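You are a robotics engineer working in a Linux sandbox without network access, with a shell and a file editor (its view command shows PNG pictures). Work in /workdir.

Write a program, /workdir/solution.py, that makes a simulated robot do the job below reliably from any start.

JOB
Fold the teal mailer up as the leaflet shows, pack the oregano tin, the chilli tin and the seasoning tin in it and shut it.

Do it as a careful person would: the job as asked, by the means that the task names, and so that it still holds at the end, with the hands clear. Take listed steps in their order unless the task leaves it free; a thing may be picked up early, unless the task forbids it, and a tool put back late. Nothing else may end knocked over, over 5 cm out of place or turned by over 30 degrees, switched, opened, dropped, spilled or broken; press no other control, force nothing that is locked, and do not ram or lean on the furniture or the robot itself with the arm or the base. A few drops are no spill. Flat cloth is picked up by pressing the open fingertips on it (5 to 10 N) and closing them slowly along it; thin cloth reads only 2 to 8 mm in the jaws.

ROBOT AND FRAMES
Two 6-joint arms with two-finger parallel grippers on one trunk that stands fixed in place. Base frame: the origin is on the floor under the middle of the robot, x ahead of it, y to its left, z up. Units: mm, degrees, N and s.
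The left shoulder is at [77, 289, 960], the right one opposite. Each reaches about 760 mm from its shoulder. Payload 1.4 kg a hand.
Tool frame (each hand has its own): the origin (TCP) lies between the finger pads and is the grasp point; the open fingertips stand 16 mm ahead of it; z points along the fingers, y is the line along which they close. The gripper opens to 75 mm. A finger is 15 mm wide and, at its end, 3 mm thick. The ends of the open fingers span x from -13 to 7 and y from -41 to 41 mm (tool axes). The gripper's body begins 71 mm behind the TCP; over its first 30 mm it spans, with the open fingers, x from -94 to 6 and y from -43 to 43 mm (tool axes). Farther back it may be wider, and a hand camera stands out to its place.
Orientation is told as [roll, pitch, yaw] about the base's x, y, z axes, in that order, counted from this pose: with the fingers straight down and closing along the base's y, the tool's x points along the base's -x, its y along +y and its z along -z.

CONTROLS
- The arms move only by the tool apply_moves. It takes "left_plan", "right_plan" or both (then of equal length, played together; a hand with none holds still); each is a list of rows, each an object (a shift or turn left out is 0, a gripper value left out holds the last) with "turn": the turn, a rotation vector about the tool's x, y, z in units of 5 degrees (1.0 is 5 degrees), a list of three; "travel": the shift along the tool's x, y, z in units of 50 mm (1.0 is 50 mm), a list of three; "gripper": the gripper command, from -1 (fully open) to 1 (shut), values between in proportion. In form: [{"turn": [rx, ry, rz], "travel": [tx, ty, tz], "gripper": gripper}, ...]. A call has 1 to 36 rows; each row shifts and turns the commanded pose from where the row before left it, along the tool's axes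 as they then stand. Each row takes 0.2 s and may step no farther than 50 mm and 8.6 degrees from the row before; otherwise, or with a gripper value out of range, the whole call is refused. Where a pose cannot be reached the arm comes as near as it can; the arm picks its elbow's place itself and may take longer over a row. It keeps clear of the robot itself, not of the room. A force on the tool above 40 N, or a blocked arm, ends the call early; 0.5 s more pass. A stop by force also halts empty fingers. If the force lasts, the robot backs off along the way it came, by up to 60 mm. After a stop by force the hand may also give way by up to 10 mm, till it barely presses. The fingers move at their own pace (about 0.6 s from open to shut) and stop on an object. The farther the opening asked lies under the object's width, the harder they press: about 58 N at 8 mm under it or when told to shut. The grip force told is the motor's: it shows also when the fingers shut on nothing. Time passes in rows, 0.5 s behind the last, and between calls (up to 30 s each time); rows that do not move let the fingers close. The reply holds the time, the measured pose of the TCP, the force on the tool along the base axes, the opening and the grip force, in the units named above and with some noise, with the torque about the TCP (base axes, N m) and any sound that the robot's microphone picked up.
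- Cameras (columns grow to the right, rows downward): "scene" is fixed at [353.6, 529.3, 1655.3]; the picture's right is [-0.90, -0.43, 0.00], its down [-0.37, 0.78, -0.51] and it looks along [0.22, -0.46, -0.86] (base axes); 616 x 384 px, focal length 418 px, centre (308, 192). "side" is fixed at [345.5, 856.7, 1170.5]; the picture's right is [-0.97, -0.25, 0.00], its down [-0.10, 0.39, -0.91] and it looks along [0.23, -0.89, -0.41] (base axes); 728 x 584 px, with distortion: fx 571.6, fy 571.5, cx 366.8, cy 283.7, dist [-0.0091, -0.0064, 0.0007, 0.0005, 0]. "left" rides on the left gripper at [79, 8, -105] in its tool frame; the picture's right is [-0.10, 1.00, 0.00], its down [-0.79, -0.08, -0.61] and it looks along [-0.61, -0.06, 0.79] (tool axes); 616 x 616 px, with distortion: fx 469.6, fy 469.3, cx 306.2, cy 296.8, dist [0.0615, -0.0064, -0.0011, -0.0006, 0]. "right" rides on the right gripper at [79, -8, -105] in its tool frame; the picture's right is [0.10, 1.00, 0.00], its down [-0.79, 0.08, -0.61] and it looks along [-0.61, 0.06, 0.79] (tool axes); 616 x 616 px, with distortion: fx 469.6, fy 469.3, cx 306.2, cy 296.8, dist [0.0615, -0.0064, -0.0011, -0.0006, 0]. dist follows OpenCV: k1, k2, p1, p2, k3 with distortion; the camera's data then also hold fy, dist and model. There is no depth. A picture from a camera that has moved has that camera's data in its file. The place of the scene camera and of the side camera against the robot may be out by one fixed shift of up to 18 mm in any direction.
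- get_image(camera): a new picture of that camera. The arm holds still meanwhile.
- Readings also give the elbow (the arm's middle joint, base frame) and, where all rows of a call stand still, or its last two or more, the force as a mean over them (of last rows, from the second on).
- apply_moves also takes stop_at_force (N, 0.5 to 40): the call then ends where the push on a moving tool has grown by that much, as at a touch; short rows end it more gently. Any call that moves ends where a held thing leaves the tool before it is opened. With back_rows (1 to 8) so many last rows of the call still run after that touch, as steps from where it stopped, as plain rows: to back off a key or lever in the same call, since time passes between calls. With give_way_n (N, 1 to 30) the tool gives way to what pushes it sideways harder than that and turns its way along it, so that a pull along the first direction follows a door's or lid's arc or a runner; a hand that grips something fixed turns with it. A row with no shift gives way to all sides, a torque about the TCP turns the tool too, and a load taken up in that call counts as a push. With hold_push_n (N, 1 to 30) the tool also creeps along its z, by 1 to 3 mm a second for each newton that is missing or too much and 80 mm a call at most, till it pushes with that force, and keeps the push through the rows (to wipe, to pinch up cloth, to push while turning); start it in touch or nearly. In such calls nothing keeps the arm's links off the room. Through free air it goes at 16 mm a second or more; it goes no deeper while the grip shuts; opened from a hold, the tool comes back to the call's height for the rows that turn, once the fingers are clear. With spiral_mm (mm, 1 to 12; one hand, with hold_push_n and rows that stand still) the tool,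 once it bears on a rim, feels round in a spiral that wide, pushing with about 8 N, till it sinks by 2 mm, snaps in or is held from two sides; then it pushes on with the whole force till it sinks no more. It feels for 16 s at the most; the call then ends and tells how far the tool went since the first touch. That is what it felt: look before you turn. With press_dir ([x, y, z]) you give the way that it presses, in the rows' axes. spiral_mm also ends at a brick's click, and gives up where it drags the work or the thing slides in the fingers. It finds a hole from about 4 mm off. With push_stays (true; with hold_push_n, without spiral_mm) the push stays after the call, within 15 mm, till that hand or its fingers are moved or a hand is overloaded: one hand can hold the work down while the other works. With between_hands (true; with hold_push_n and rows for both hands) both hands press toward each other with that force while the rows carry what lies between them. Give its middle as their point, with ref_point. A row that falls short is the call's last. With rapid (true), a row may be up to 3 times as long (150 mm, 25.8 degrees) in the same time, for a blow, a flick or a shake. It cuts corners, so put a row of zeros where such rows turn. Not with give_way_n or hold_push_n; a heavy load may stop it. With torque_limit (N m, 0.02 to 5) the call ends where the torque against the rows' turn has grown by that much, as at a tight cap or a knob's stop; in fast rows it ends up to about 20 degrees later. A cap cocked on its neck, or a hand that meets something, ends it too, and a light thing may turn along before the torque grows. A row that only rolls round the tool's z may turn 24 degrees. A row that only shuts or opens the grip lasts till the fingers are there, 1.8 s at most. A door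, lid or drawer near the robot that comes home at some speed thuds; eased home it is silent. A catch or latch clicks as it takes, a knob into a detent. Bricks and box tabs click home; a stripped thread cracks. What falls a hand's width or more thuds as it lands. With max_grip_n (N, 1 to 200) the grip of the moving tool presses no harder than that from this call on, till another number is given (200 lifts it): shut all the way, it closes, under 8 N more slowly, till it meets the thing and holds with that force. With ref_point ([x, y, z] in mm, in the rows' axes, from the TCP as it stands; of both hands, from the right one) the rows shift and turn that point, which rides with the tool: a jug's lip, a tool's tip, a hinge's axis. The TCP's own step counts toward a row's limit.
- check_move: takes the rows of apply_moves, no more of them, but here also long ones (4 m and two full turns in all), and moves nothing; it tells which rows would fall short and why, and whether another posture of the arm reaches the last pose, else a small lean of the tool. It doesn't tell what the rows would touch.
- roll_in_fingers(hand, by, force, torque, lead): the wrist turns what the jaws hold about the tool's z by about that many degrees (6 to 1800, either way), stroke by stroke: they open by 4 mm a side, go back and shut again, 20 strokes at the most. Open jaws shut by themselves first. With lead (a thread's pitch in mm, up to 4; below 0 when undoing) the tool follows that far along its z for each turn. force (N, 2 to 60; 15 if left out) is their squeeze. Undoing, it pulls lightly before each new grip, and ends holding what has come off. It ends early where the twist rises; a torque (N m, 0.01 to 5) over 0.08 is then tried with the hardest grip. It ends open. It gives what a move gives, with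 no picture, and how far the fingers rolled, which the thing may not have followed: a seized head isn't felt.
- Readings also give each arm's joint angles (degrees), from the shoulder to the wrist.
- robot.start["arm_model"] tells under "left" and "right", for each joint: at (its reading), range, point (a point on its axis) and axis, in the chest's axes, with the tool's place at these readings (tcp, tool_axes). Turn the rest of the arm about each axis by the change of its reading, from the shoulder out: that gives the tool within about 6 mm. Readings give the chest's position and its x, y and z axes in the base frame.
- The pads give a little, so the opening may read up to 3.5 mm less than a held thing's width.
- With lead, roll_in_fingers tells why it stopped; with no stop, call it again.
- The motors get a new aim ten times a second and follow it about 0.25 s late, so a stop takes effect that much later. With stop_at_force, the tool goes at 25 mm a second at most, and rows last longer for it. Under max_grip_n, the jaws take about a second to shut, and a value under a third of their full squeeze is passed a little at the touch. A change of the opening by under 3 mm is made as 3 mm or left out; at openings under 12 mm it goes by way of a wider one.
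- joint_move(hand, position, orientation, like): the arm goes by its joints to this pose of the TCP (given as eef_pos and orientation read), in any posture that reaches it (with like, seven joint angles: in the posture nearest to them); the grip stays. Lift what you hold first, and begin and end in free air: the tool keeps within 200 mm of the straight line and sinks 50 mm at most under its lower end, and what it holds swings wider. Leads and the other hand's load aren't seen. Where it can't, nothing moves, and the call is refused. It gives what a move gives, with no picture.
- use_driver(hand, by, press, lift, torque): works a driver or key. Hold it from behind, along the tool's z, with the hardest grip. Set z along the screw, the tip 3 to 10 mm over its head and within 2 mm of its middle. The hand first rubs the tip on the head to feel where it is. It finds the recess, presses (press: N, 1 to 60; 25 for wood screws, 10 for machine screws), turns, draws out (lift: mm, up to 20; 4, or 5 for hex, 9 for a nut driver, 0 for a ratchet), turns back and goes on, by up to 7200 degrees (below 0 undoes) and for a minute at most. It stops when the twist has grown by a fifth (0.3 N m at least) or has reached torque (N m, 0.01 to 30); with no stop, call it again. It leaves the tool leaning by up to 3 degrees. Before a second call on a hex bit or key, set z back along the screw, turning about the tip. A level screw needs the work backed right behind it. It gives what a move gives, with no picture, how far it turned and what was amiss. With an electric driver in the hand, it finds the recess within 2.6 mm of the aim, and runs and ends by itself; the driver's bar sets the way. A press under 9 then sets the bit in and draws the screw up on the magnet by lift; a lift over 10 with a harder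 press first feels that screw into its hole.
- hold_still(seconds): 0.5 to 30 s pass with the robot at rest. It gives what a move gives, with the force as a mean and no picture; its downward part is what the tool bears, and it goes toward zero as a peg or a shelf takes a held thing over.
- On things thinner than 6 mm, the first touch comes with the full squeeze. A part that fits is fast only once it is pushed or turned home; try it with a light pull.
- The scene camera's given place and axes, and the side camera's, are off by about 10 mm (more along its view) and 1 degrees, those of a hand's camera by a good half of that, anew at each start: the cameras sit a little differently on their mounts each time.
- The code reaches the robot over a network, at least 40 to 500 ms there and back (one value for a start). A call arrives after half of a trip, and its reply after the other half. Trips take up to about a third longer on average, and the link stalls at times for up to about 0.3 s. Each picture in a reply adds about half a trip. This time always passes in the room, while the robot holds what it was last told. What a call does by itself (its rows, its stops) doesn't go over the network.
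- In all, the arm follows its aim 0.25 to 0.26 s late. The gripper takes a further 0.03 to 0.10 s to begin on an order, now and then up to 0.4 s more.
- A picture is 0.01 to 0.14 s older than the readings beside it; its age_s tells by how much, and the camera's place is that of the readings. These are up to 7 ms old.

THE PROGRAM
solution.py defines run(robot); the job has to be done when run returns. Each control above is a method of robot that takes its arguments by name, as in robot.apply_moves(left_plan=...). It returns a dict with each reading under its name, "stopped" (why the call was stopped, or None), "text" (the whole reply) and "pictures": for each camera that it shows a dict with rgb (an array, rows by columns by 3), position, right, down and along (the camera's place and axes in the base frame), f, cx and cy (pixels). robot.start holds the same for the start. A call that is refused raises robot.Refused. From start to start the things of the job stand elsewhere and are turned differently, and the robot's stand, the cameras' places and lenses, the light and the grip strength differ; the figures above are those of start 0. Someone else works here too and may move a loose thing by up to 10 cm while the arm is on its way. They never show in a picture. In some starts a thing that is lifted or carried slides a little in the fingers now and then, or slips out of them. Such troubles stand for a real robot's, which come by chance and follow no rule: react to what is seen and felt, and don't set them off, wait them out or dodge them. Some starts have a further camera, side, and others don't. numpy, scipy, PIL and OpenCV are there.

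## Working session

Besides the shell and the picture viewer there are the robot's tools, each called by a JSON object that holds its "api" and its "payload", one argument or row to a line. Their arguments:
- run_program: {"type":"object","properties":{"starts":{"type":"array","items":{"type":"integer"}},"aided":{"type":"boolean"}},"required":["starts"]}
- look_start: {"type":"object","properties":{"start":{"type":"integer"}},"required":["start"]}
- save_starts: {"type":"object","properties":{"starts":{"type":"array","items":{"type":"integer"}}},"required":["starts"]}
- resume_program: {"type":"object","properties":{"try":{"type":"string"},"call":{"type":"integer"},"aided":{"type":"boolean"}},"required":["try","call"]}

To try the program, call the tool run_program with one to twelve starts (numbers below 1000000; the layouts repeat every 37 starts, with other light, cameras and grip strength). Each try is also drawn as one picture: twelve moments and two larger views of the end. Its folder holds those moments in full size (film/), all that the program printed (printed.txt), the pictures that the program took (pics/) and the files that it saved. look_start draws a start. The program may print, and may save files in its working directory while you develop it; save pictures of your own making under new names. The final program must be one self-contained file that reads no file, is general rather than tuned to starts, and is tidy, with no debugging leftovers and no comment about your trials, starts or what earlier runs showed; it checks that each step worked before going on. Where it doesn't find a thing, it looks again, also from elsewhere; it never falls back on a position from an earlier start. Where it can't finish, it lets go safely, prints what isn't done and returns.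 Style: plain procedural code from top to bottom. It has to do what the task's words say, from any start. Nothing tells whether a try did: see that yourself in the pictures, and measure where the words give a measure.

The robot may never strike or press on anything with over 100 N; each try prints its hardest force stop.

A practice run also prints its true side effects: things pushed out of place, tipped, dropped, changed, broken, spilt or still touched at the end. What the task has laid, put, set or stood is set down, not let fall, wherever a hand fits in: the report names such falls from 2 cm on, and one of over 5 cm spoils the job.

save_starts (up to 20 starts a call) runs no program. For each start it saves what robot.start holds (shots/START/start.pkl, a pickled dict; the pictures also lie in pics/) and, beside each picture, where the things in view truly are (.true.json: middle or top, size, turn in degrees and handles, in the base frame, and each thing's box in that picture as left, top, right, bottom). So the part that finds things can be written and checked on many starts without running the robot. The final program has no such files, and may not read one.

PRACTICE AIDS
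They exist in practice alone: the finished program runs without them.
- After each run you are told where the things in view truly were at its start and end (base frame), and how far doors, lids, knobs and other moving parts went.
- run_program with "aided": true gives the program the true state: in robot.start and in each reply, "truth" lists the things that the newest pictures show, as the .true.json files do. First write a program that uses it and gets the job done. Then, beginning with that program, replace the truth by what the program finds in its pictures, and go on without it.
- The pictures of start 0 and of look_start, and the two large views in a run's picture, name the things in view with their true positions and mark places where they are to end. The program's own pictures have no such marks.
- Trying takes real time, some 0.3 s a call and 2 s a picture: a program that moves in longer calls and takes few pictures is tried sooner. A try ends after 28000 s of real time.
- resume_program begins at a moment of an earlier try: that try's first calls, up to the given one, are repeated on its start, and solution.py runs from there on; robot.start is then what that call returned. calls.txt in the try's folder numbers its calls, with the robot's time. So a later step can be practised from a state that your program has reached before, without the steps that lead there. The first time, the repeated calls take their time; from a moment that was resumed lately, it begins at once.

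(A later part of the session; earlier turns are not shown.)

```bash
cd /workdir && cat src/d_place.py src/e_fold.py
```

```text
# ---------------------------------------------------------------- moving the mailer about

CELL = 5.
GRID = A(500, 80), 600
CELLS = GRID[0] + np.dstack(np.meshgrid(*[np.arange(-GRID[1], GRID[1] + 1, CELL)] * 2))


def room_at(points, low=True):
    """How far points are, seen from above, from anything on the table or, where they are not low, from anything tall."""
    index = np.int32(np.clip(np.round((points[..., :2] - GRID[0] + GRID[1]) / CELL), 0, len(CELLS) - 1))
    return S['room'][np.where(low, 0, 1), index[..., 1], index[..., 0]]


def set_room(taken, tall):
    depth = lambda layer: cv2.distanceTransform(np.uint8(layer), cv2.DIST_L2, 5) * CELL
    S['room'] = np.array([depth(~layer) - depth(layer) for layer in (taken, tall)])


def map_room(views):
    """Maps the table's near edge and what stands on the table: all that has not the colour of the table round the blank."""
    outline = cKDTree(placed(S['place'], np.concatenate(list(FACES.values())))).query(CELLS)[0]
    bare = seen = 0
    for own in views.values():
        tints, clear = [], []
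        for pic, eye, axes, _ in own:
            rgb = cv2.GaussianBlur(np.float32(pic['rgb']), (0, 0), 1.5) + 1
            laid = lambda layer: top_view(pic, eye, axes, layer, *GRID, CELL, TABLE)
            tints.append(laid(np.log(rgb[..., ::2] / rgb[..., 1:2])))
            clear.append((laid(1 - pic['robot']) > .99) & (np.linalg.norm(CELLS - eye[:2], axis=-1) < 2.2 * (eye[2] - TABLE)))
        tints, clear = np.array(tints), np.array(clear)
        table = np.median(tints[clear & (outline > 15) & (outline < 60) & (CELLS[..., 0] > S['place'][0])], 0)
        bare = bare + (clear & (np.linalg.norm(tints - table, axis=-1) < .55 * np.linalg.norm(table))).sum(0)
        seen = seen + clear.sum(0)
    free = bare > .4 * seen
    x, known = CELLS[0, :, 0], (seen > 0) & (outline > 15) & (abs(CELLS[..., 1] - 150) < 400)
    S['edge'] = x[(x < S['place'][0]) & ((free & known).sum(0) < .5 * known.sum(0) + 2)].max()
    taken = cv2.morphologyEx(np.uint8(~free & (outline > 15) & (x > S['edge'] + 15)), cv2.MORPH_OPEN, np.ones((4, 4), np.uint8)) > 0
    tall = taken & (x > S['place'][0] + 120)
    taken |= x < 100
    for spot in S['tins'].values():
        tall &= np.linalg.norm(CELLS - spot, axis=-1) > 100
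    set_room(taken, tall)


def placed(places, points):
    """Where points of the mailer's frame lie on the table for each of many places."""
    c, s = cos(places[..., 2:]), sin(places[..., 2:])
    return np.stack([places[..., :1] + c * points[..., 0] - s * points[..., 1], places[..., 1:2] + s * points[..., 0] + c * points[..., 1]], -1)


def card_points(angles, every=3):
    """Points along the rims of all panels, in the mailer's frame."""
    return np.concatenate([EDGES[name][0][::every] @ R.T + t for name, (R, t) in panel_poses(angles).items()])


def room_for(places, points):
    """How much room the mailer has at each of many places, to other things and to the table's edge."""
    return np.minimum(room_at(placed(places, points), points[:, 2] < 35).min(-1), places[..., 0] - S['edge'] - 60)


def reach(hand, places, plan):
    """The least room to its limits that a hand has along waypoints, for each of many places of the mailer."""
    c, s, zero = cos(places[:, 2]), sin(places[:, 2]), np.zeros(len(places))
    F = np.stack([c, -s, zero, s, c, zero, zero, zero, zero + 1], -1).reshape(-1, 3, 3)
    least = np.inf
    for w in plan:
        p, R = np.c_[places[:, :2], zero + TABLE] + F @ (w['point'] - w['axes'] @ w['at']), F @ w['axes']
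        points = p[:, None] + np.r_[HAND_POINTS, [w['at']]] @ np.swapaxes(R, 1, 2)
        room = room_at(points, points[..., 2] < TABLE + 35).min(-1)
        least = np.minimum(least, np.minimum(margin(hand, p, R), room))
    return least


PLACES = np.stack(np.meshgrid(np.arange(260, 581, 15.), np.arange(0, 381, 15.), np.arange(-130, 25, 7.)), -1).reshape(-1, 3)


def fitness(places, plans):
    """The least room that the mailer and the hands with these waypoints have, for each of many places."""
    return np.min([room_for(places, card_points(S['angles'], 5))] + [reach(hand, places, plan) for hand, plan in plans.items()], 0)


def apart(places, goal):
    return np.hypot(*(places[..., :2] - goal[:2]).T).T + 2.2 * abs(wrap(places[..., 2] - goal[2]))


def pushes():
    """Pushes on the flat blank's rim: the point, its outward normal, and the blank's places on the way, in its own frame."""
    points, normals, cut = (np.concatenate([EDGES[name][k][1::3] for name in PANELS]) for k in range(3))
    outlines = [np.float32(panel[3]) for panel in PANELS.values()]
    outside = lambda p: -max(cv2.pointPolygonTest(outline, tuple(p), True) for outline in outlines)
    centre, radius = A(0, 48), 160.
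    found = []
    for point, normal in zip(points[cut, :2], normals[cut, :2]):
        if outside(point + 24 * normal) > 22 and all(abs(outside(point + 8 * normal + s * normal[::-1] * (1, -1)) - 8) < 1.5 for s in (-9, 9)):
            for slant in (-25, 0, 25):
                force, arm = -Rz(slant)[:2, :2] @ normal, point - centre
                spin = (arm[0] * force[1] - arm[1] * force[0]) / radius ** 2 + 1e-7
                speed = np.linalg.norm(force + spin * A(-arm[1], arm[0]))
                pivot = centre + A(-force[1], force[0]) / spin
                yaws = np.degrees(spin / speed) * np.arange(0, 201, 20.)
                found.append((point, normal, np.array([[*(pivot - Rz(yaw)[:2, :2] @ pivot), yaw] for yaw in yaws])))
    return map(np.array, zip(*found))


def pushing_pose(hand, places, point, normal, side, off=4., height=0.):
    """The TCP poses with the shut fingers' flat side at a point of the rim, leaning along the rim where the reach needs it."""
    level = lambda xy: np.concatenate([xy, 0 * xy[..., :1]], -1)
    tip = level(placed(places, (point + off * normal)[..., None, :])[..., 0, :]) + (TABLE + height) * Z
    out = level(placed(places * (0, 0, 1), normal[..., None, :])[..., 0, :])
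    along, arm = np.cross(Z, out), level((tip - shoulder(hand))[..., :2])
    far = np.clip((np.linalg.norm(arm, axis=-1, keepdims=True) - 420) / 250, 0, .35)
    R = tool_axes(-Z - .12 * out + far * along * (along * unit(arm)).sum(-1, keepdims=True), side * along)
    return tip - R @ TIP, R


def best_push(goal):
    """The first of up to three pushes that bring the flat blank nearest to a place."""
    points, normals, ways = pushes()
    rim = card_points({}, 4)
    least = min(8, room_for(S['place'], rim))
    beam, best = [(S['place'], None, 0.)], (apart(S['place'], goal), None)
    for depth in range(3):
        ends = []
        for place, first, spent in beam:
            places = np.dstack([placed(place, ways[..., :2].reshape(-1, 2)).reshape(*ways.shape[:2], 2), place[2] + ways[..., 2]])
            fine = room_for(places, rim) >= least
            for hand, side in ((h, s) for h in HANDS for s in (1, -1)):
                p, R = pushing_pose(hand, places, points[:, None], normals[:, None], side, 10.)
                able = fine & (room_at(p) > 25) & (p[..., 0] > S['edge'] + 8) & (margin(hand, p, R) > 6)
                costs = np.where(np.minimum.accumulate(able, 1), apart(places, goal), np.inf)
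                costs = costs[:, 1:] + spent + 12 + .6 * np.arange(len(ways[0]) - 1)
                for k in np.argsort(costs, None)[:100]:
                    i, j = np.unravel_index(k, costs.shape)
                    ends.append((costs[i, j], places[i, j + 1], first or (hand, points[i], normals[i], side, places[i, :j + 2]), spent + 12 + .6 * j))
        beam = []
        for cost, place, first, spent in sorted(ends, key=lambda end: end[0]):
            if cost < best[0]:
                best = cost, first
            if np.isfinite(cost) and len(beam) < 14 and all(apart(place, other[0]) > 45 for other in beam):
                beam.append((place, first, spent))
    return best[1]


def push(hand, point, normal, side, way):
    """Pushes the flat blank by its rim with the shut fingertips, which slide lightly on the table."""
    def pose(place, off, height, press=0., drag=0.):
        force = -press * Z - drag * Rz(place[2]) @ A(*normal, 0)
        return (*bearing(hand, *pushing_pose(hand, place, point, normal, side, off, height), force), SHUT)

    fly(hand, *pose(way[0], 12, 50)[:2], SHUT)
    move({hand: [pose(way[0], 12, 8), (*pose(way[0], 12, 0, 2), 3)] + [(*pose(place, 3, 0, 2, 2), 2) for place in way]
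          + [(*pose(way[-1], 12, 3), 3), pose(way[-1], 18, 60)]})
    S['place'] = way[-1]


def find_blank():
    """Finds the flat blank in all cameras, and then more exactly from above."""
    _, x, y, yaw = match_blank([snap(camera) for camera in ('scene', 'left', 'right')], (420, 120), 300, np.arange(-180, 180, 5), 8.)
    S['place'] = A(x, y, yaw)
    beyond = CELLS[..., 0] > placed(S['place'], card_points({}))[:, 0].max() - 15
    set_room(beyond, beyond)
    park('right', SHUT)
    fly('left', A(min(x, 400) - 20, y, TABLE + 200), tool_axes(lean(X, 5), -X), SHUT)
    view = snap('left')
    _, x, y, yaw = match_blank([view], S['place'][:2], 100, yaw + np.arange(-16, 17, 2), 4.)
    fit = fit_mailer([view], A(x, y, yaw), {})
    S['place'] = fit['place']
    LOG('blank', S['place'], fit['good'], fit['seen'], truth_line())
    return fit['good'] > max(60, .6 * fit['seen'])


def see_blank(hand='left'):
    inspect(hand, A(0, 50, 0), Rz(-S['place'][2]) @ A(.25, 0, -1), slack=(15., 6.), distance=400.)


def get_bearings():
    """Calibrates both arms on the blank, anew if it was moved meanwhile, and maps the table and the tins."""
    for _ in range(4):
        S['error'] = {hand: ERROR_MEAN.copy() for hand in HANDS}
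        if find_blank() and calibrate('left') and park('left') and calibrate('right') and park('right'):
            place = S['place']
            see_blank()
            if apart(S['place'], place) < 7:
                break
        park('left')
    else:
        raise GiveUp('the blank is not found')
    shift = np.mean([S['error'][hand][18:20] for hand in HANDS], 0)
    for hand in HANDS:
        S['error'][hand][18:20] -= shift
    S['place'][:2] -= shift
    for hand, spots in (('left', ((580, 130), (560, 450), (300, 450))), ('right', ((300, -150), (450, -280), (600, -130)))):
        for spot in spots:
            survey(hand, A(*spot, TABLE), A((spot[0] - 280) / 600, 0, -1), 400.)
            S['pictures'][hand].append(snap(hand)[0])
        park(hand)
    views = {hand: [hand_view(hand, pic) for pic in S['pictures'].pop(hand)] for hand in HANDS}
    for name in TINS:
        spot, score = max((match_tin(view, name, A(500, -180), 300) for view in views['right'][-3:]), key=lambda match: match[1])
        LOG(name, spot, '%.2f' % score, DBG['T'].get(name, {}).get('centre'))
        if score > .24:
            S['tins'][name] = spot
    map_room(views); DRAW(views)


def lay_out(plans):
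    """Pushes the flat blank to a place where the hands can follow these waypoints."""
    scores = fitness(PLACES, plans)
    goal = PLACES[np.argmax(np.minimum(scores, 24) - .015 * apart(PLACES, S['place']))]
    LOG('goal', goal, 'best %.1f' % scores.max(), 'edge', S['edge'])
    for attempt in range(18):
        see_blank()
        LOG('at', S['place'], '%.1f' % fitness(S['place'][None], plans)[0])
        if fitness(S['place'][None], plans)[0] > min(10, scores.max() - 4) - attempt / 3:
            return
        stroke = best_push(goal)
        if stroke is None:
            return
        LOG('push', stroke[0], stroke[1], stroke[2], stroke[3], stroke[4][-1], len(stroke[4]))
        if stroke[0] == 'right':
            park('left')
        push(*stroke)
        if stroke[0] == 'right':
            park('right')


# ---------------------------------------------------------------- folding

def on(name, angles, x, y, off=0.):
    """Where a point of a panel is, 'off' above its outer face, when the creases have these angles."""
    R, t = panel_poses({**S['angles'], **angles})[name]
    return R @ A(x, y, off - CARD / 2) + t


def inward(name, angles):
    """The direction in which a panel's inner face looks."""
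    return panel_poses({**S['angles'], **angles})[name][0][:, 2]


def bending(goal, count):
    """Even steps from the creases' present angles to those of a goal."""
    return [{crease: S['angles'].get(crease, 0.) * (1 - share) + angle * share for crease, angle in goal.items()}
            for share in np.linspace(0, 1, count + 1)]


def sprung(goal):
    """Guesses of where creases have come to rest that were to be bent to a goal."""
    return [{}] + [{crease: keep * (angle - 12 * np.sign(angle)) for crease, angle in goal.items()} for keep in (.2, .4, .55, .7)]


def chain(back, lid, tuck):
    return {'back': back, 'lid': lid, 'tuck': tuck}


def prising_path(goal, force):
    """The way of an open finger that lifts the tuck flap by its edge: from under it or, where it lies flat, by friction."""
    edge = on('tuck', {}, -35, 292)
    depth = 0 if edge[2] < 4 else min(edge[2] - 1, 16)
    start, down, force = (edge, -1.5 * Z * (edge[2] < 12), 2.5) if depth else (edge * (1, 1, 0), -5 * Z, force)

    def step(point, rows, push=(0, 0, 0), tilt=0.):
        axes = Rx(-45 if depth else -min(10 + tilt, 50)) @ tool_axes(lean(X, 28), -X)
        return step_to(point - depth * (Y + Z), axes, opening(32), rows, push, fingertip(axes, 32, Y) + 5 * X)

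    path = [step(start + (0, depth + 11, z), rows, push) for z, rows, push in ((45, 1, 0 * Z), (8, 1, 0 * Z), (0, 4, down))] + [step(start, 8, down - force * Y)]
    stages = bending(goal, 8)
    for angles in stages + ([sprung(goal)[3]] if depth else stages[6:1:-2]):
        point, tilt = on('tuck', angles, -35, 292) + start - edge, sum(angles.values())
        path.append(step(point, 2, Rx(tilt) @ (0, -force, tilt / 30), tilt))
    return path + [step(point, 4, tilt=tilt), step(point + (2 * depth + 25) * Y, 3, tilt=tilt)]


def prise():
    """Lifts the lid with its tuck flap off the table, until it stays so high that a hand can go under it."""
    goal = chain(19, 18, 5)
    for attempt in range(8):
        w = prising_path(goal, 0)[0]
        hover('left', w['point'], w['axes'], w['grip'], w['at'])
        look('left', chain(6., 6., 4.), sprung(goal) + [chain(0, 0, 0)], (6., 2.))
        gap = on('tuck', {}, -35, 292)[2]
        LOG('prise', attempt, 'gap %.1f' % gap, truth_line())
        if gap > 30:
            return
        goal = chain(19, 18, 5) if gap < 4 else chain(30 + attempt, 27 + attempt, 4)
        braced('left', prising_path(goal, 8 + attempt % 3))
    raise GiveUp('the lid does not lift off the table')


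def lever_lid(x=-40, slew=35):
    """Goes under the raised tuck flap and swings the lid up on a taut path, which bends the back wall more than the lid."""
    axes = lambda angle: Rz(slew) @ tool_axes(lean(-Y, angle), -X)
    edge, goal = on('tuck', {}, x, 292), chain(80, 36, 3)
    ahead = Rz(slew) @ -Y
    depth = min(edge[2] - 9, 42)
    tip = edge + depth * (ahead - Z) - 3 * Z
    behind = tip - (depth + 25) * ahead
    hover('left', behind + 50 * Z, axes(42))
    plan = [step_to(behind, axes(50)), step_to(tip, axes(50), rows=3)]
    for share, angles in zip(np.linspace(0, 1, 8), bending(goal, 7)):
        normal, along = inward('tuck', angles), unit(on('tuck', angles, x, 292) - on('tuck', angles, x, 240))
        slope = atan(along[2], along[1])
        point = on('tuck', angles, tip[0], 292 - 1.3 * depth, -3) if slope > 50 else on('tuck', angles, x, 292) + tip - edge
        plan.append(step_to(point, axes(np.interp(slope, (30, 80), (50, 35))), rows=3, force=(1 + share) * (normal + .6 * along)))
    back = [step_to(w['point'] - 8 * unit(w['force']), w['axes'], rows=2) for w in plan[:3:-1]]
    return plan + back, goal


def swing(hand, path, most):
    """Pushes a flap through waypoints, correcting force and aim by how the fingertip keeps up."""
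    extra, shift = 0., np.zeros(3)
    for w in path:
        expected, normal = np.linalg.norm(w['force']), unit(w['force'])
        force = np.clip(expected + extra, 0, most)
        braced(hand, [{**w, 'point': w['point'] + shift, 'force': force * normal}])
        miss = w['point'] + given(w['point']) - tip_now(hand, w['at'], force * normal)[0]
        extra = force - expected + np.clip(.18 * miss @ normal, -.9, .9)
        shift = np.clip(shift + np.clip(.5 * (miss - miss @ normal * normal), -2.5, 2.5), -9, 9)
        LOG('   aim', w['point'], 'f %.1f lag %.1f' % (force, miss @ normal), miss)


def wall_path(name, x, angles, load=1.):
    """The way of a fingertip on the outer face of the front or back wall."""
    sign, reach = (1, 110) if name == 'back' else (-1, 106)
    return [step_to(np.maximum(on(name, {name: angle}, x, sign * reach, -2), (-999, -999, 4)),
                    tool_axes(lean(-sign * Y, np.interp(angle, (50, 80, 110, 135, 155), (52, 42, 50, 50, 33))), -X), rows=2,
                    force=load * (2.3 + angle / 21 + .4 * max(angle - 132, 0)) * inward(name, {name: angle})) for angle in angles]


def overfold(hand, name, x, start, end=155, most=24):
    """Folds the front or back wall far over and holds it there, so that it springs back to upright."""
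    if name == 'back' or start > 25:
        braced(hand, wall_path(name, x, [start - 20], 0))
    swing(hand, wall_path(name, x, np.r_[np.arange(start, 128, 11), np.linspace(133, end, 6)]), most)
    S['reply'] = S['robot'].hold_still(seconds=12)
    show('side')
    way = wall_path(name, x, np.linspace(end, 70, 6), 0)
    braced(hand, way + [step_to(way[-1]['point'] * (1, 2.1, .8), way[-1]['axes'])])


def tip_back(hand):
    """Tips the mailer onto its back edge by pressing on the standing lid, until the other hand sees its front in the air."""
    axes, start = TIPPING, dict(S['angles'])
    point = lambda swung: on('tuck', {**start, 'floor': swung}, -35, 268, 5)
    hover(hand, point(-10) + 50 * Z, axes)
    sweep({hand: [step_to(point(-10), axes)]})
    swung = 0
    for more in (21, 6, 6, 6):
        sweep({hand: [step_to(point(angle), axes, rows=2) for angle in np.arange(swung, swung + more + 1, 3)]})
        swung += more
        guesses = [{'floor': tilt, 'back': start['back'] - swung + tilt} for tilt in np.arange(0, swung, 4.)]
        look(OTHER[hand], {'floor': 3., 'back': 5., 'lid': 3.}, guesses)
        if S['angles'].get('floor', 0) > 7:
            return [step_to(point(angle), axes, rows=2) for angle in np.arange(swung, -11, -5)] + [step_to(point(-10) + 50 * Z, axes)]
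    raise GiveUp('the front wall does not come off the table')


TIPPING = tool_axes(lean(A(1, .2, 0), 25), -X)
HOLD_RIGHT, HOLD_LEFT = step_to((-30, -22, 2), tool_axes(lean(A(.45, .9, 0), 37), -X)), step_to((-35, 10, 2), tool_axes(lean(-Y, 8), -X))
BEHIND = step_to((-70, 205, 16), Rz(25) @ tool_axes(lean(-Y, 55), -X))
BEFORE = [step_to((-30, y, z), tool_axes(lean(Y, 50), -X), rows=rows) for y, z, rows in ((-165, 30, 1), (-150, 5, 1), (-108, 5, 3))]


def wall_plans():
    """The farthest waypoints of both hands in raising the back and the front wall."""
    left = prising_path(chain(30, 27, 4), 0)[::4]
    left += [step_to(point, Rz(35) @ tool_axes(lean(-Y, rake), -X)) for point, rake in (((-52, 325, 3), 50), ((-25, 230, 110), 45), ((-25, 10, 190), 35))]
    left += [step_to((-35, y, z), TIPPING) for y, z in ((100, 250), (205, 150))]
    return {'left': left + [HOLD_LEFT, BEHIND] + wall_path('back', -45, (35, 90, 150)),
            'right': [HOLD_RIGHT] + BEFORE + wall_path('front', -30, (20, 90, 150))}


def raise_back_wall():
    """Lifts the lid off the table, then goes behind the back wall and folds it up."""
    free = chain(6., 8., 4.)
    hold('right', HOLD_RIGHT)
    for attempt in range(5):
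        if S['angles'].get('back', 0) < 24:
            prise()
            plan, goal = lever_lid()
            braced('left', plan)
            S['angles'].update(sprung(goal)[3])
            inspect('left', A(0, 130, 60), A(.6, -.1, -.8), free, sprung(goal) + [dict.fromkeys(goal, 3)])
            continue
        hover('left', BEHIND['point'], BEHIND['axes'])
        start = dict(S['angles'])
        overfold('left', 'back', -45, start['back'], 155 + attempt)
        S['angles'].update({'back': 82, 'lid': -10, 'back ear L': -10, 'back ear R': -10})
        inspect('left', A(0, 70, 80), A(.6, .25, -.75), {**free, 'back ear L': 5., 'back ear R': 5.},
                [{'back': back, 'lid': lid} for back in (65, 82) for lid in (-25, -5, 15)] + [start])
        if S['angles']['back'] > 74:
            return let_go(30)
    raise GiveUp('the back wall does not stand')


def raise_front_wall():
    """Tips the mailer back, puts a finger under the front wall and folds it up."""
    for attempt in range(4):
        start = S['angles'].get('front', 0)
        hover('right', BEFORE[0]['point'], BEFORE[0]['axes'])
        if start < 25:
            way_back = tip_back('left')
            sweep({'right': BEFORE[1:]})
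            sweep({'left': way_back})
            S['angles']['floor'] = 0
        hold('left', HOLD_LEFT)
        overfold('right', 'front', -30, max(start, 20), 155 + attempt)
        let_go()
        park('right')
        S['angles'].update({'front': 82, 'front ear L': -6, 'front ear R': -6})
        inspect('left', A(0, 0, 40), A(.35, .1, -.9), {'front': 6., 'back': 4., 'lid': 4., 'front ear L': 5., 'front ear R': 5.},
                [{'front': angle} for angle in (0, 25, 50, 70, 85)], (8., 3.))
        if S['angles']['front'] > 70:
            return
    raise GiveUp('the front wall does not stand')
```

```bash
cd /workdir && cat src/f_sides.py src/g_tins.py
```

```text
# ---------------------------------------------------------------- the ears and the side walls

def holding_path(point, axes):
    """Where a hand that grips a wall at a point comes from, where it is, and where it aims when it presses down."""
    return [step_to(point + 60 * Z, axes), step_to(point, axes), step_to(point - 50 * axes[:, 2] * (1, 1, 0), axes)]


def gripping_path(hand, wall):
    """How a hand takes the front wall, there also upright, or the side wall at its own end."""
    s = -SIDE[hand]
    if wall == 'side':
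        return holding_path(A(95 * s, -18, 40), tool_axes(lean(Y, 36), -Y))
    x, slant = (62, 32) if wall == 'front' else (30, 5)
    return holding_path(A(x * s, -59, 38), tool_axes(lean(-s * X, slant), s * X))


def follow_holder():
    """Takes the mailer's place from where the hand that holds it has got to."""
    hand, point, axes, force = S['holder']
    tip, now = tip_now(hand, force=-force * Z)
    spin, (origin, F) = turn_of(now @ axes.T)[2], mailer_frame()
    S['place'] = np.r_[(origin + F @ (tip - Rz(spin) @ point))[:2], S['place'][2] + spin]
    S['rest'] = reading(hand)


def grip_wall(hand, wall):
    """Takes a standing wall between the fingers; the other hand then lets go of the mailer."""
    path = gripping_path(hand, wall)
    point, axes = path[1]['point'], path[1]['axes']
    if 'holder' in S:
        make_way(hand, [path])
    for _ in range(4):
        top = point if wall == 'side' else on('front', {}, point[0], -112, CARD / 2) * (1, 1, 0) + point[2] * Z
        place = S['place']
        hover(hand, top + 60 * Z, axes, opening(40))
        if 'holder' not in S and look(hand, slack=(2., .7)) and apart(S['place'], place) > 14:
            continue
        sweep({hand: [step_to(top, axes, rows=5), step_to(point, axes, opening(16), rows=4), step_to(point, axes, SHUT, rows=4)]})
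        if 6 < S['reply'][hand + '_width'] < 13 if wall == 'side' else S['reply'][hand + '_width'] < 6:
            break
        sweep({hand: [step_to(point, axes, opening(40), rows=4), step_to(point + 60 * Z, axes)]})
        look_side(hand, {'front': 3.})
    else:
        raise GiveUp('the %s wall cannot be gripped' % wall)
    miss = (tip_now(hand)[0] - point) * (1, 1, 0)
    if 'holder' in S:
        drop_wall()
    S['holder'] = hand, point + miss - miss @ axes[:, 1] * axes[:, 1], axes, 0
    S['angles']['front'] = 90
    follow_holder()


def press_down(force, lift=0.):
    """Presses the held mailer on the table, or lifts it."""
    hand, point, axes, _ = S['holder']
    sweep({hand: [step_to(point + lift * Z, axes, rows=5, force=-force * Z)]})
    S['holder'] = hand, point, axes, force
    if not lift:
        follow_holder()


def carry(place):
    """Slides the held mailer to a new place."""
    hand, point, axes, _ = S['holder']
    press_down(0, 5)
    count = int(apart(S['place'], place) / 25) + 1
    move({hand: [(*in_room(point + 5 * Z, axes, place=way), None, 2) for way in np.linspace(S['place'], place, count + 1)[1:]]})
    S['place'] = np.array(place, float)
    press_down(3)


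def drop_wall():
    """Lets go of the wall that is held."""
    press_down(0)
    hand, point, axes, _ = S.pop('holder')
    del S['rest']
    sweep({hand: [step_to(point, axes, opening(34), rows=3), step_to(point + 45 * Z - 10 * axes[:, 2], axes)]})


def make_way(hand, plans):
    """Slides the held mailer to where a hand can best follow one of these plans; tells which."""
    holder, point, axes, _ = S['holder']
    places = np.r_[S['place'][None], PLACES]
    held = {holder: holding_path(point, axes)}
    base = fitness(places, held)
    here = base[0]
    for share in (.2, .4, .6, .8):
        base = np.minimum(base, fitness(S['place'] + share * (places - S['place']), held) + 12 - min(here, 0))
    scores = [np.minimum(np.minimum(base, reach(hand, places, plan)), 14) - .012 * apart(places, S['place']) + 4 * (np.arange(len(places)) == 0)
              for plan in plans]
    which, where = np.unravel_index(np.argmax(scores), (len(plans), len(places)))
    LOG('make_way', hand, which, places[where], '%.1f' % (scores[which][where] + .012 * apart(places[where], S['place'])), __import__('inspect').stack()[1].function)
    if where:
        park(OTHER[holder])
        carry(places[where])
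        look_side(OTHER[holder], {})
    return which


def take_hold(wall, stopgap):
    """Takes a wall in the left hand; where there is no room for that, another grip moves the mailer first."""
    path = gripping_path('left', wall)
    if reach('left', S['place'][None], path)[0] < 0:
        grip_wall(*stopgap)
        make_way('left', [path])
        if stopgap[0] == 'left':
            drop_wall()
    grip_wall('left', wall)


def look_side(hand, free, guesses=({},)):
    """Looks down on the hand's own end of the mailer."""
    inspect(hand, A(-70 * SIDE[hand], 10, 40), A(.3 * SIDE[hand], .25, -.9), {'back': 3., 'lid': 4., **free}, guesses, (3., 1.2))


def ear_path(hand, wall, angles, low, load=1.):
    """The way of a fingertip on the outer face of an ear, for a hand that is upright or lies low."""
    s, name = -SIDE[hand], wall + ' ear ' + hand[0].upper()
    slews, y = ((5, 0, -28, -40), 82) if wall == 'back' else ((-38, -35, -15, 3), -82)
    path = []
    for angle in angles:
        axes = Rz(18 * s) @ tool_axes(lean(-s * X, 20), -s * X)
        if low:
            axes = Rz(s * np.interp(angle, (-10, 40, 90, 150), slews)) @ tool_axes(lean(-s * X, 46), -Y)
        normal = inward(name, {wall: 88, name: angle})
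        at = TIP + A(5 * np.clip(3 * axes[:, 0] @ normal, -1, 1), 0, 0)
        path.append(step_to(on(name, {wall: 88, name: angle}, 135 * s, y, -1.5), axes, SHUT, 2, load * (.8 + abs(angle) / 60) * normal, at))
    return path


def beside(hand, w, height=0.):
    """A waypoint moved out to the hand's own side, clear of the ears and wings."""
    return {**w, 'point': A(-190 * SIDE[hand], w['point'][1], w['point'][2] + height), 'force': np.zeros(3), 'rows': 1}


def fold_ear(hand, wall, end):
    """Folds an ear far in and holds it there, so that it springs back to about square."""
    def plans(low):
        way_in = ear_path(hand, wall, (-38,), low, 0)
        way_out = ear_path(hand, wall, np.linspace(end, 55, 5), low, 0)
        return ([beside(hand, way_in[0], 70), beside(hand, way_in[0])] + way_in, ear_path(hand, wall, np.linspace(-5, end, 10), low),
                way_out + [beside(hand, way_out[-1]), beside(hand, way_out[-1], 70)])

    way_in, path, way_out = plans(make_way(hand, [sum(plans(low), []) for low in (False, True)]))
    press_down(14)
    hover(hand, way_in[0]['point'], way_in[0]['axes'], SHUT, way_in[0]['at'])
    braced(hand, way_in)
    swing(hand, path, 6)
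    S['reply'] = S['robot'].hold_still(seconds=5)
    show('side')
    braced(hand, way_out)
    S['angles'][wall + ' ear ' + hand[0].upper()] = 86


def roll_path(hand, y=-22, shut=False):
    """The way of the fingers that raise a side wall and roll it over: one follows the inner wall, one backs the outer."""
    s, side = -SIDE[hand], hand[0].upper()
    stages = np.array([(10, 4, 52), (25, 12, 52), (38, 20, 50), (51, 27, 48), (64, 34, 46), (77, 42, 44), (88, 52, 40), (90, 70, 32),
                       (90, 88, 23), (90, 105, 15), (90, 122, 9), (90, 138, 4), (90, 153, 1), (90, 167, 0)], float)
    path = []
    for outer, roll, slope in stages:
        angles = {'outer ' + side: outer, 'top ' + side: roll / 2, 'inner ' + side: roll / 2}
        point, normal = on('inner ' + side, angles, 211 * s, y, -1), inward('inner ' + side, angles)
        width = np.interp(outer, (38, 64), (0, 0 if shut else 60)) if outer < 80 else (103 - s * point[0]) / cos(slope)
        axes = tool_axes(lean(-s * X, slope), -Y)
        force = (1.2 + roll / 45) * normal
        force -= s * X * max(0, 220 + s * np.cross(point - 98 * s * X, force)[1]) / 60 * (roll > 80)
        path.append(step_to(point, axes, opening(width), 2, force, fingertip(axes, width, -s * X)))
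    return path


def lift_side(hand):
    """Goes under the side wall while the other hand lifts the mailer, and bends it up far enough to stay off the table."""
    s, path = -SIDE[hand], roll_path(hand, shut=True)[:5]
    under = [step_to((x * s, -26, z), path[0]['axes'], SHUT, rows) for x, z, rows in ((262, 70, 1), (258, 8, 1), (216, 6, 4))]
    make_way(hand, [under + path])
    hover(hand, under[0]['point'], under[0]['axes'])
    press_down(0, 34)
    sweep({hand: under})
    press_down(12)
    swing(hand, path, 6)
    braced(hand, [step_to(w['point'], w['axes'], rows=2) for w in path[:0:-1]] + [step_to((255 * s, -22, 60), path[0]['axes'])])


def nudging_path(hand, angles, x=124):
    """The way of a fingertip behind a wing of the lid, while the back wall has these angles."""
    s = -SIDE[hand]
    return [step_to(on('wing ' + hand[0].upper(), {'back': back}, x * s, 195, -2), tool_axes(lean(-s * X, 50), -Y), SHUT, 2, at=TIP + 5 * X) for back in angles]


def right_back_wall(hand, end):
    """Swings the back wall upright by pushing on a wing of the lid from behind."""
    start = S['angles']['back']
    make_way(hand, [nudging_path(hand, (70, end)) + nudging_path(hand, [start - 14], 175)])
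    press_down(12)
    w = nudging_path(hand, [start - 14], 175)[0]
    hover(hand, w['point'], w['axes'])
    braced(hand, nudging_path(hand, (start - 14, start, 90, (90 + end) / 2, end, end, (90 + end) / 2, 90, 80, 70)) + nudging_path(hand, [70], 180))


def roll_side(hand):
    """Rolls the raised side wall over the ears and squeezes its tabs home."""
    s, side, path = -SIDE[hand], hand[0].upper(), roll_path(hand)[1:]
    axes = path[-1]['axes']
    way_in = [step_to((x * s, -22, z), path[0]['axes'], rows=rows) for x, z, rows in ((255, 70, 1), (245, 40, 1), (200, 40, 3))]
    make_way(hand, [way_in + path + [step_to((85 * s, -22, z), axes) for z in (5, 85)]])
    press_down(12)
    hover(hand, way_in[0]['point'], way_in[0]['axes'])
    braced(hand, way_in[1:])
    swing(hand, path, 7)
    for attempt in range(3):
        braced(hand, [step_to((85 * s, -22, 20), axes, opening(38), 3), step_to((85 * s, -22, 7), axes, None, 5, -(5 + 2 * attempt) * Z)])
        for width in (22, 12, 0):
            braced(hand, [step_to(((101 - max(width, 12) / 2) * s, -22, 8), axes, opening(width), 4)])
        if S['reply'][hand + '_width'] < 12:
            break
    braced(hand, [step_to((95 * s, -22, 8), axes, opening(34), 3), step_to((96 * s, -22, 85), axes)])


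def build_side(hand):
    """Folds the ears in at the hand's own end of the mailer, and rolls the side wall over them."""
    side = hand[0].upper()
    outer, top, inner = (name + side for name in ('outer ', 'top ', 'inner '))
    free, rolled = dict.fromkeys((outer, top, inner), 6.), lambda *angles: dict(zip((outer, top, inner), angles))
    for wall in ('front', 'back'):
        ear = wall + ' ear ' + side
        for attempt in range(3):
            fold_ear(hand, wall, 150 + 4 * attempt)
            look_side(hand, {ear: 8.}, [{ear: angle} for angle in (0, 45, 70, 88)])
            if S['angles'][ear] > 72:
                break
        else:
            raise GiveUp('the %s %s ear does not stay in' % (hand, wall))
    save_state('ears' + side)
    for attempt in range(8):
        if S['angles'].get(outer, 0) < 14:
            lift_side(hand)
            look_side(hand, free, [rolled(0, 0, 0), rolled(20, 4, 4), rolled(35, 8, 8)])
        elif S['angles']['back'] < 82 and hand == 'right' and attempt < 4:
            right_back_wall(hand, 100 + 4 * attempt)
            look_side(hand, {}, [{'back': angle} for angle in (75, 85, 92)])
        else:
            save_state('roll' + side)
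            roll_side(hand)
            look_side(hand, free, [rolled(90, 80, 100), rolled(55, 25, 25), rolled(55, 45, 50), rolled(75, 60, 70), rolled(30, 8, 8)])
            if S['angles'][outer] > 84 and S['angles'][top] + S['angles'][inner] > 165:
                return S['angles'].update({**rolled(90, 80, 100), 'front ear ' + side: 90, 'back ear ' + side: 90})
    raise GiveUp('the %s side wall does not lock' % hand)


# ---------------------------------------------------------------- the tins

BERTHS = dict(zip(TINS, (A(-45, 13), A(0, -15), A(45, 13))))
PAD = A(-2, 0, 7)
SLANT = 17


def spot_tin(view, name, near, reach):
    """Notes where a view shows a tin; tells whether it does."""
    spot, score = match_tin(view, name, A(*near), reach)
    LOG('#%d tin' % DBG['n'], name, spot, '%.2f' % score, 'true', DBG['T'].get(name, {}).get('centre'))
    if score > .24:
        S['tins'][name] = spot
    return score > .24


def search_tin(name):
    """Looks for a tin where it was last seen, in the box and then all over the right half of the table."""
    for sight in (A(.1, 0, -1), A(.6, .2, -1)):
        for spot in [S['tins'].get(name, A(430, -220)), A(600, -180), A(450, -40), S['place'][:2], A(360, -280), A(560, -330)]:
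            survey('right', A(*spot, TABLE), sight, 380., None)
            if spot_tin(snap('right'), name, spot, 240):
                return
    raise GiveUp('the %s is not to be found' % name)


def tin_grasp(name):
    """The best way to take a tin by its sides: the point for the pads, the tool's axes and its slant."""
    spot = S['tins'][name]
    point = A(*spot, TABLE + 13 + 4 * (room_at(spot) < 5))
    around, slant = (a.reshape(-1, 1) for a in np.meshgrid(np.arange(0, 360, 6), (-5, 5, SLANT, 24, 30, 35, 39, 42)))
    camera = X * cos(around) + Y * sin(around)
    R = tool_axes(-Z * cos(slant) - camera * sin(slant), camera)
    p = point - R @ PAD
    score = np.minimum(np.minimum(inverse('right', p, R)[1], margin('right', p + 45 * (Z - R[..., 2]), R)), 12)
    score = np.minimum(score, clearance('right', p + 30 * Z, R, 62) + 5)
    for other in set(S['tins']) - {name}:
        for side in (-33, 33):
            score = np.minimum(score, np.linalg.norm(spot + side * R[:, :2, 1] - S['tins'][other], axis=1) - 20)
    best = np.argmax(score - .12 * abs(slant[:, 0] - SLANT) + .5 * camera @ unit(shoulder('right') - point))
    LOG('grasp', name, point, around[best], slant[best], '%.1f' % score[best])
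    return point, R[best], slant[best, 0]


def settle(hand, p, R):
    """Goes to a pose, and makes up for what the joints' friction leaves over; gives the pose that was aimed at."""
    aim = p
    for _ in range(3):
        move({hand: [(aim, R, None, 2)]}, step=15.)
        miss = p - true_pose(hand, *reading(hand))[0]
        if np.linalg.norm(miss) < 2:
            break
        aim = aim + np.clip(.8 * miss, -6, 6)
    return aim


def take_tin(name):
    """Takes a tin once two looks on the way agree on its place; gives the hand's slant, or None if it holds nothing."""
    point, R, slant = tin_grasp(name)
    for back in (45, 20):
        (fly if back > 20 else lambda hand, *pose: move({hand: [pose]}))('right', point - R @ PAD + back * (Z - R[:, 2]), R, opening(64))
        if not spot_tin(snap('right'), name, point[:2], 150):
            search_tin(name)
            return None
        if np.linalg.norm(S['tins'][name] - point[:2]) > 12:
            return None
        point[:2] = S['tins'][name]
    aim = settle('right', point - R @ PAD + 20 * Z, R)
    move({'right': [(aim - 20 * Z, R, None, 3)]})
    move({'right': [(aim - 20 * Z, R, SHUT, 7)]}, max_grip_n=30)
    show('side')
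    move({'right': [(aim + 25 * Z, R, None if holds_tin() else opening(64), 4)]})
    return slant if holds_tin() else None


def holds_tin():
    return 38 < S['reply']['right_width'] < 51


def packing_step(name, height):
    return step_to((*BERTHS[name], height), tool_axes(lean(-X, SLANT), X), at=PAD)


def put_tin(name, slant):
    """Sets the held tin down on the floor of the box."""
    tilt, w = abs(slant - SLANT), packing_step(name, 105)
    hover('right', w['point'], w['axes'], None, PAD)
    if holds_tin():
        p, R = in_room((*BERTHS[name], 7 + 23.5 * sin(tilt) + 9 * cos(tilt)), w['axes'], PAD)
        aim = settle('right', p + 24 * Z, R) - 24 * Z
        move({'right': [(*bearing('right', aim, R, -2 * Z), None, 5)]})
        show('side')
        move({'right': [(aim, R, opening(57), 5)]})
        sweep({'right': [w]})
    S['tins'][name] = placed(S['place'], BERTHS[name][None])[0]
    if not spot_tin(snap('right'), name, S['tins'][name], 150):
        search_tin(name)


def packed(name, slack):
    """Whether a tin lies near enough to its berth."""
    return np.linalg.norm(S['tins'][name] - placed(S['place'], BERTHS[name][None])[0]) < slack


def pack():
    """Packs the three tins, one after the other."""
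    park('left')
    make_way('right', [[packing_step(name, height) for name in TINS for height in (16, 105)]])
    drop_wall()
    look_lid('right', {})
    for name in TINS:
        if name not in S['tins']:
            search_tin(name)
        for attempt in range(8):
            slant = take_tin(name)
            if slant is not None:
                put_tin(name, slant)
                if packed(name, 9 + attempt):
                    break
        else:
            raise GiveUp('the %s cannot be packed' % name)
    move({'right': [(*true_pose('right', *S['aim']['right']), None)]}, max_grip_n=200)
```

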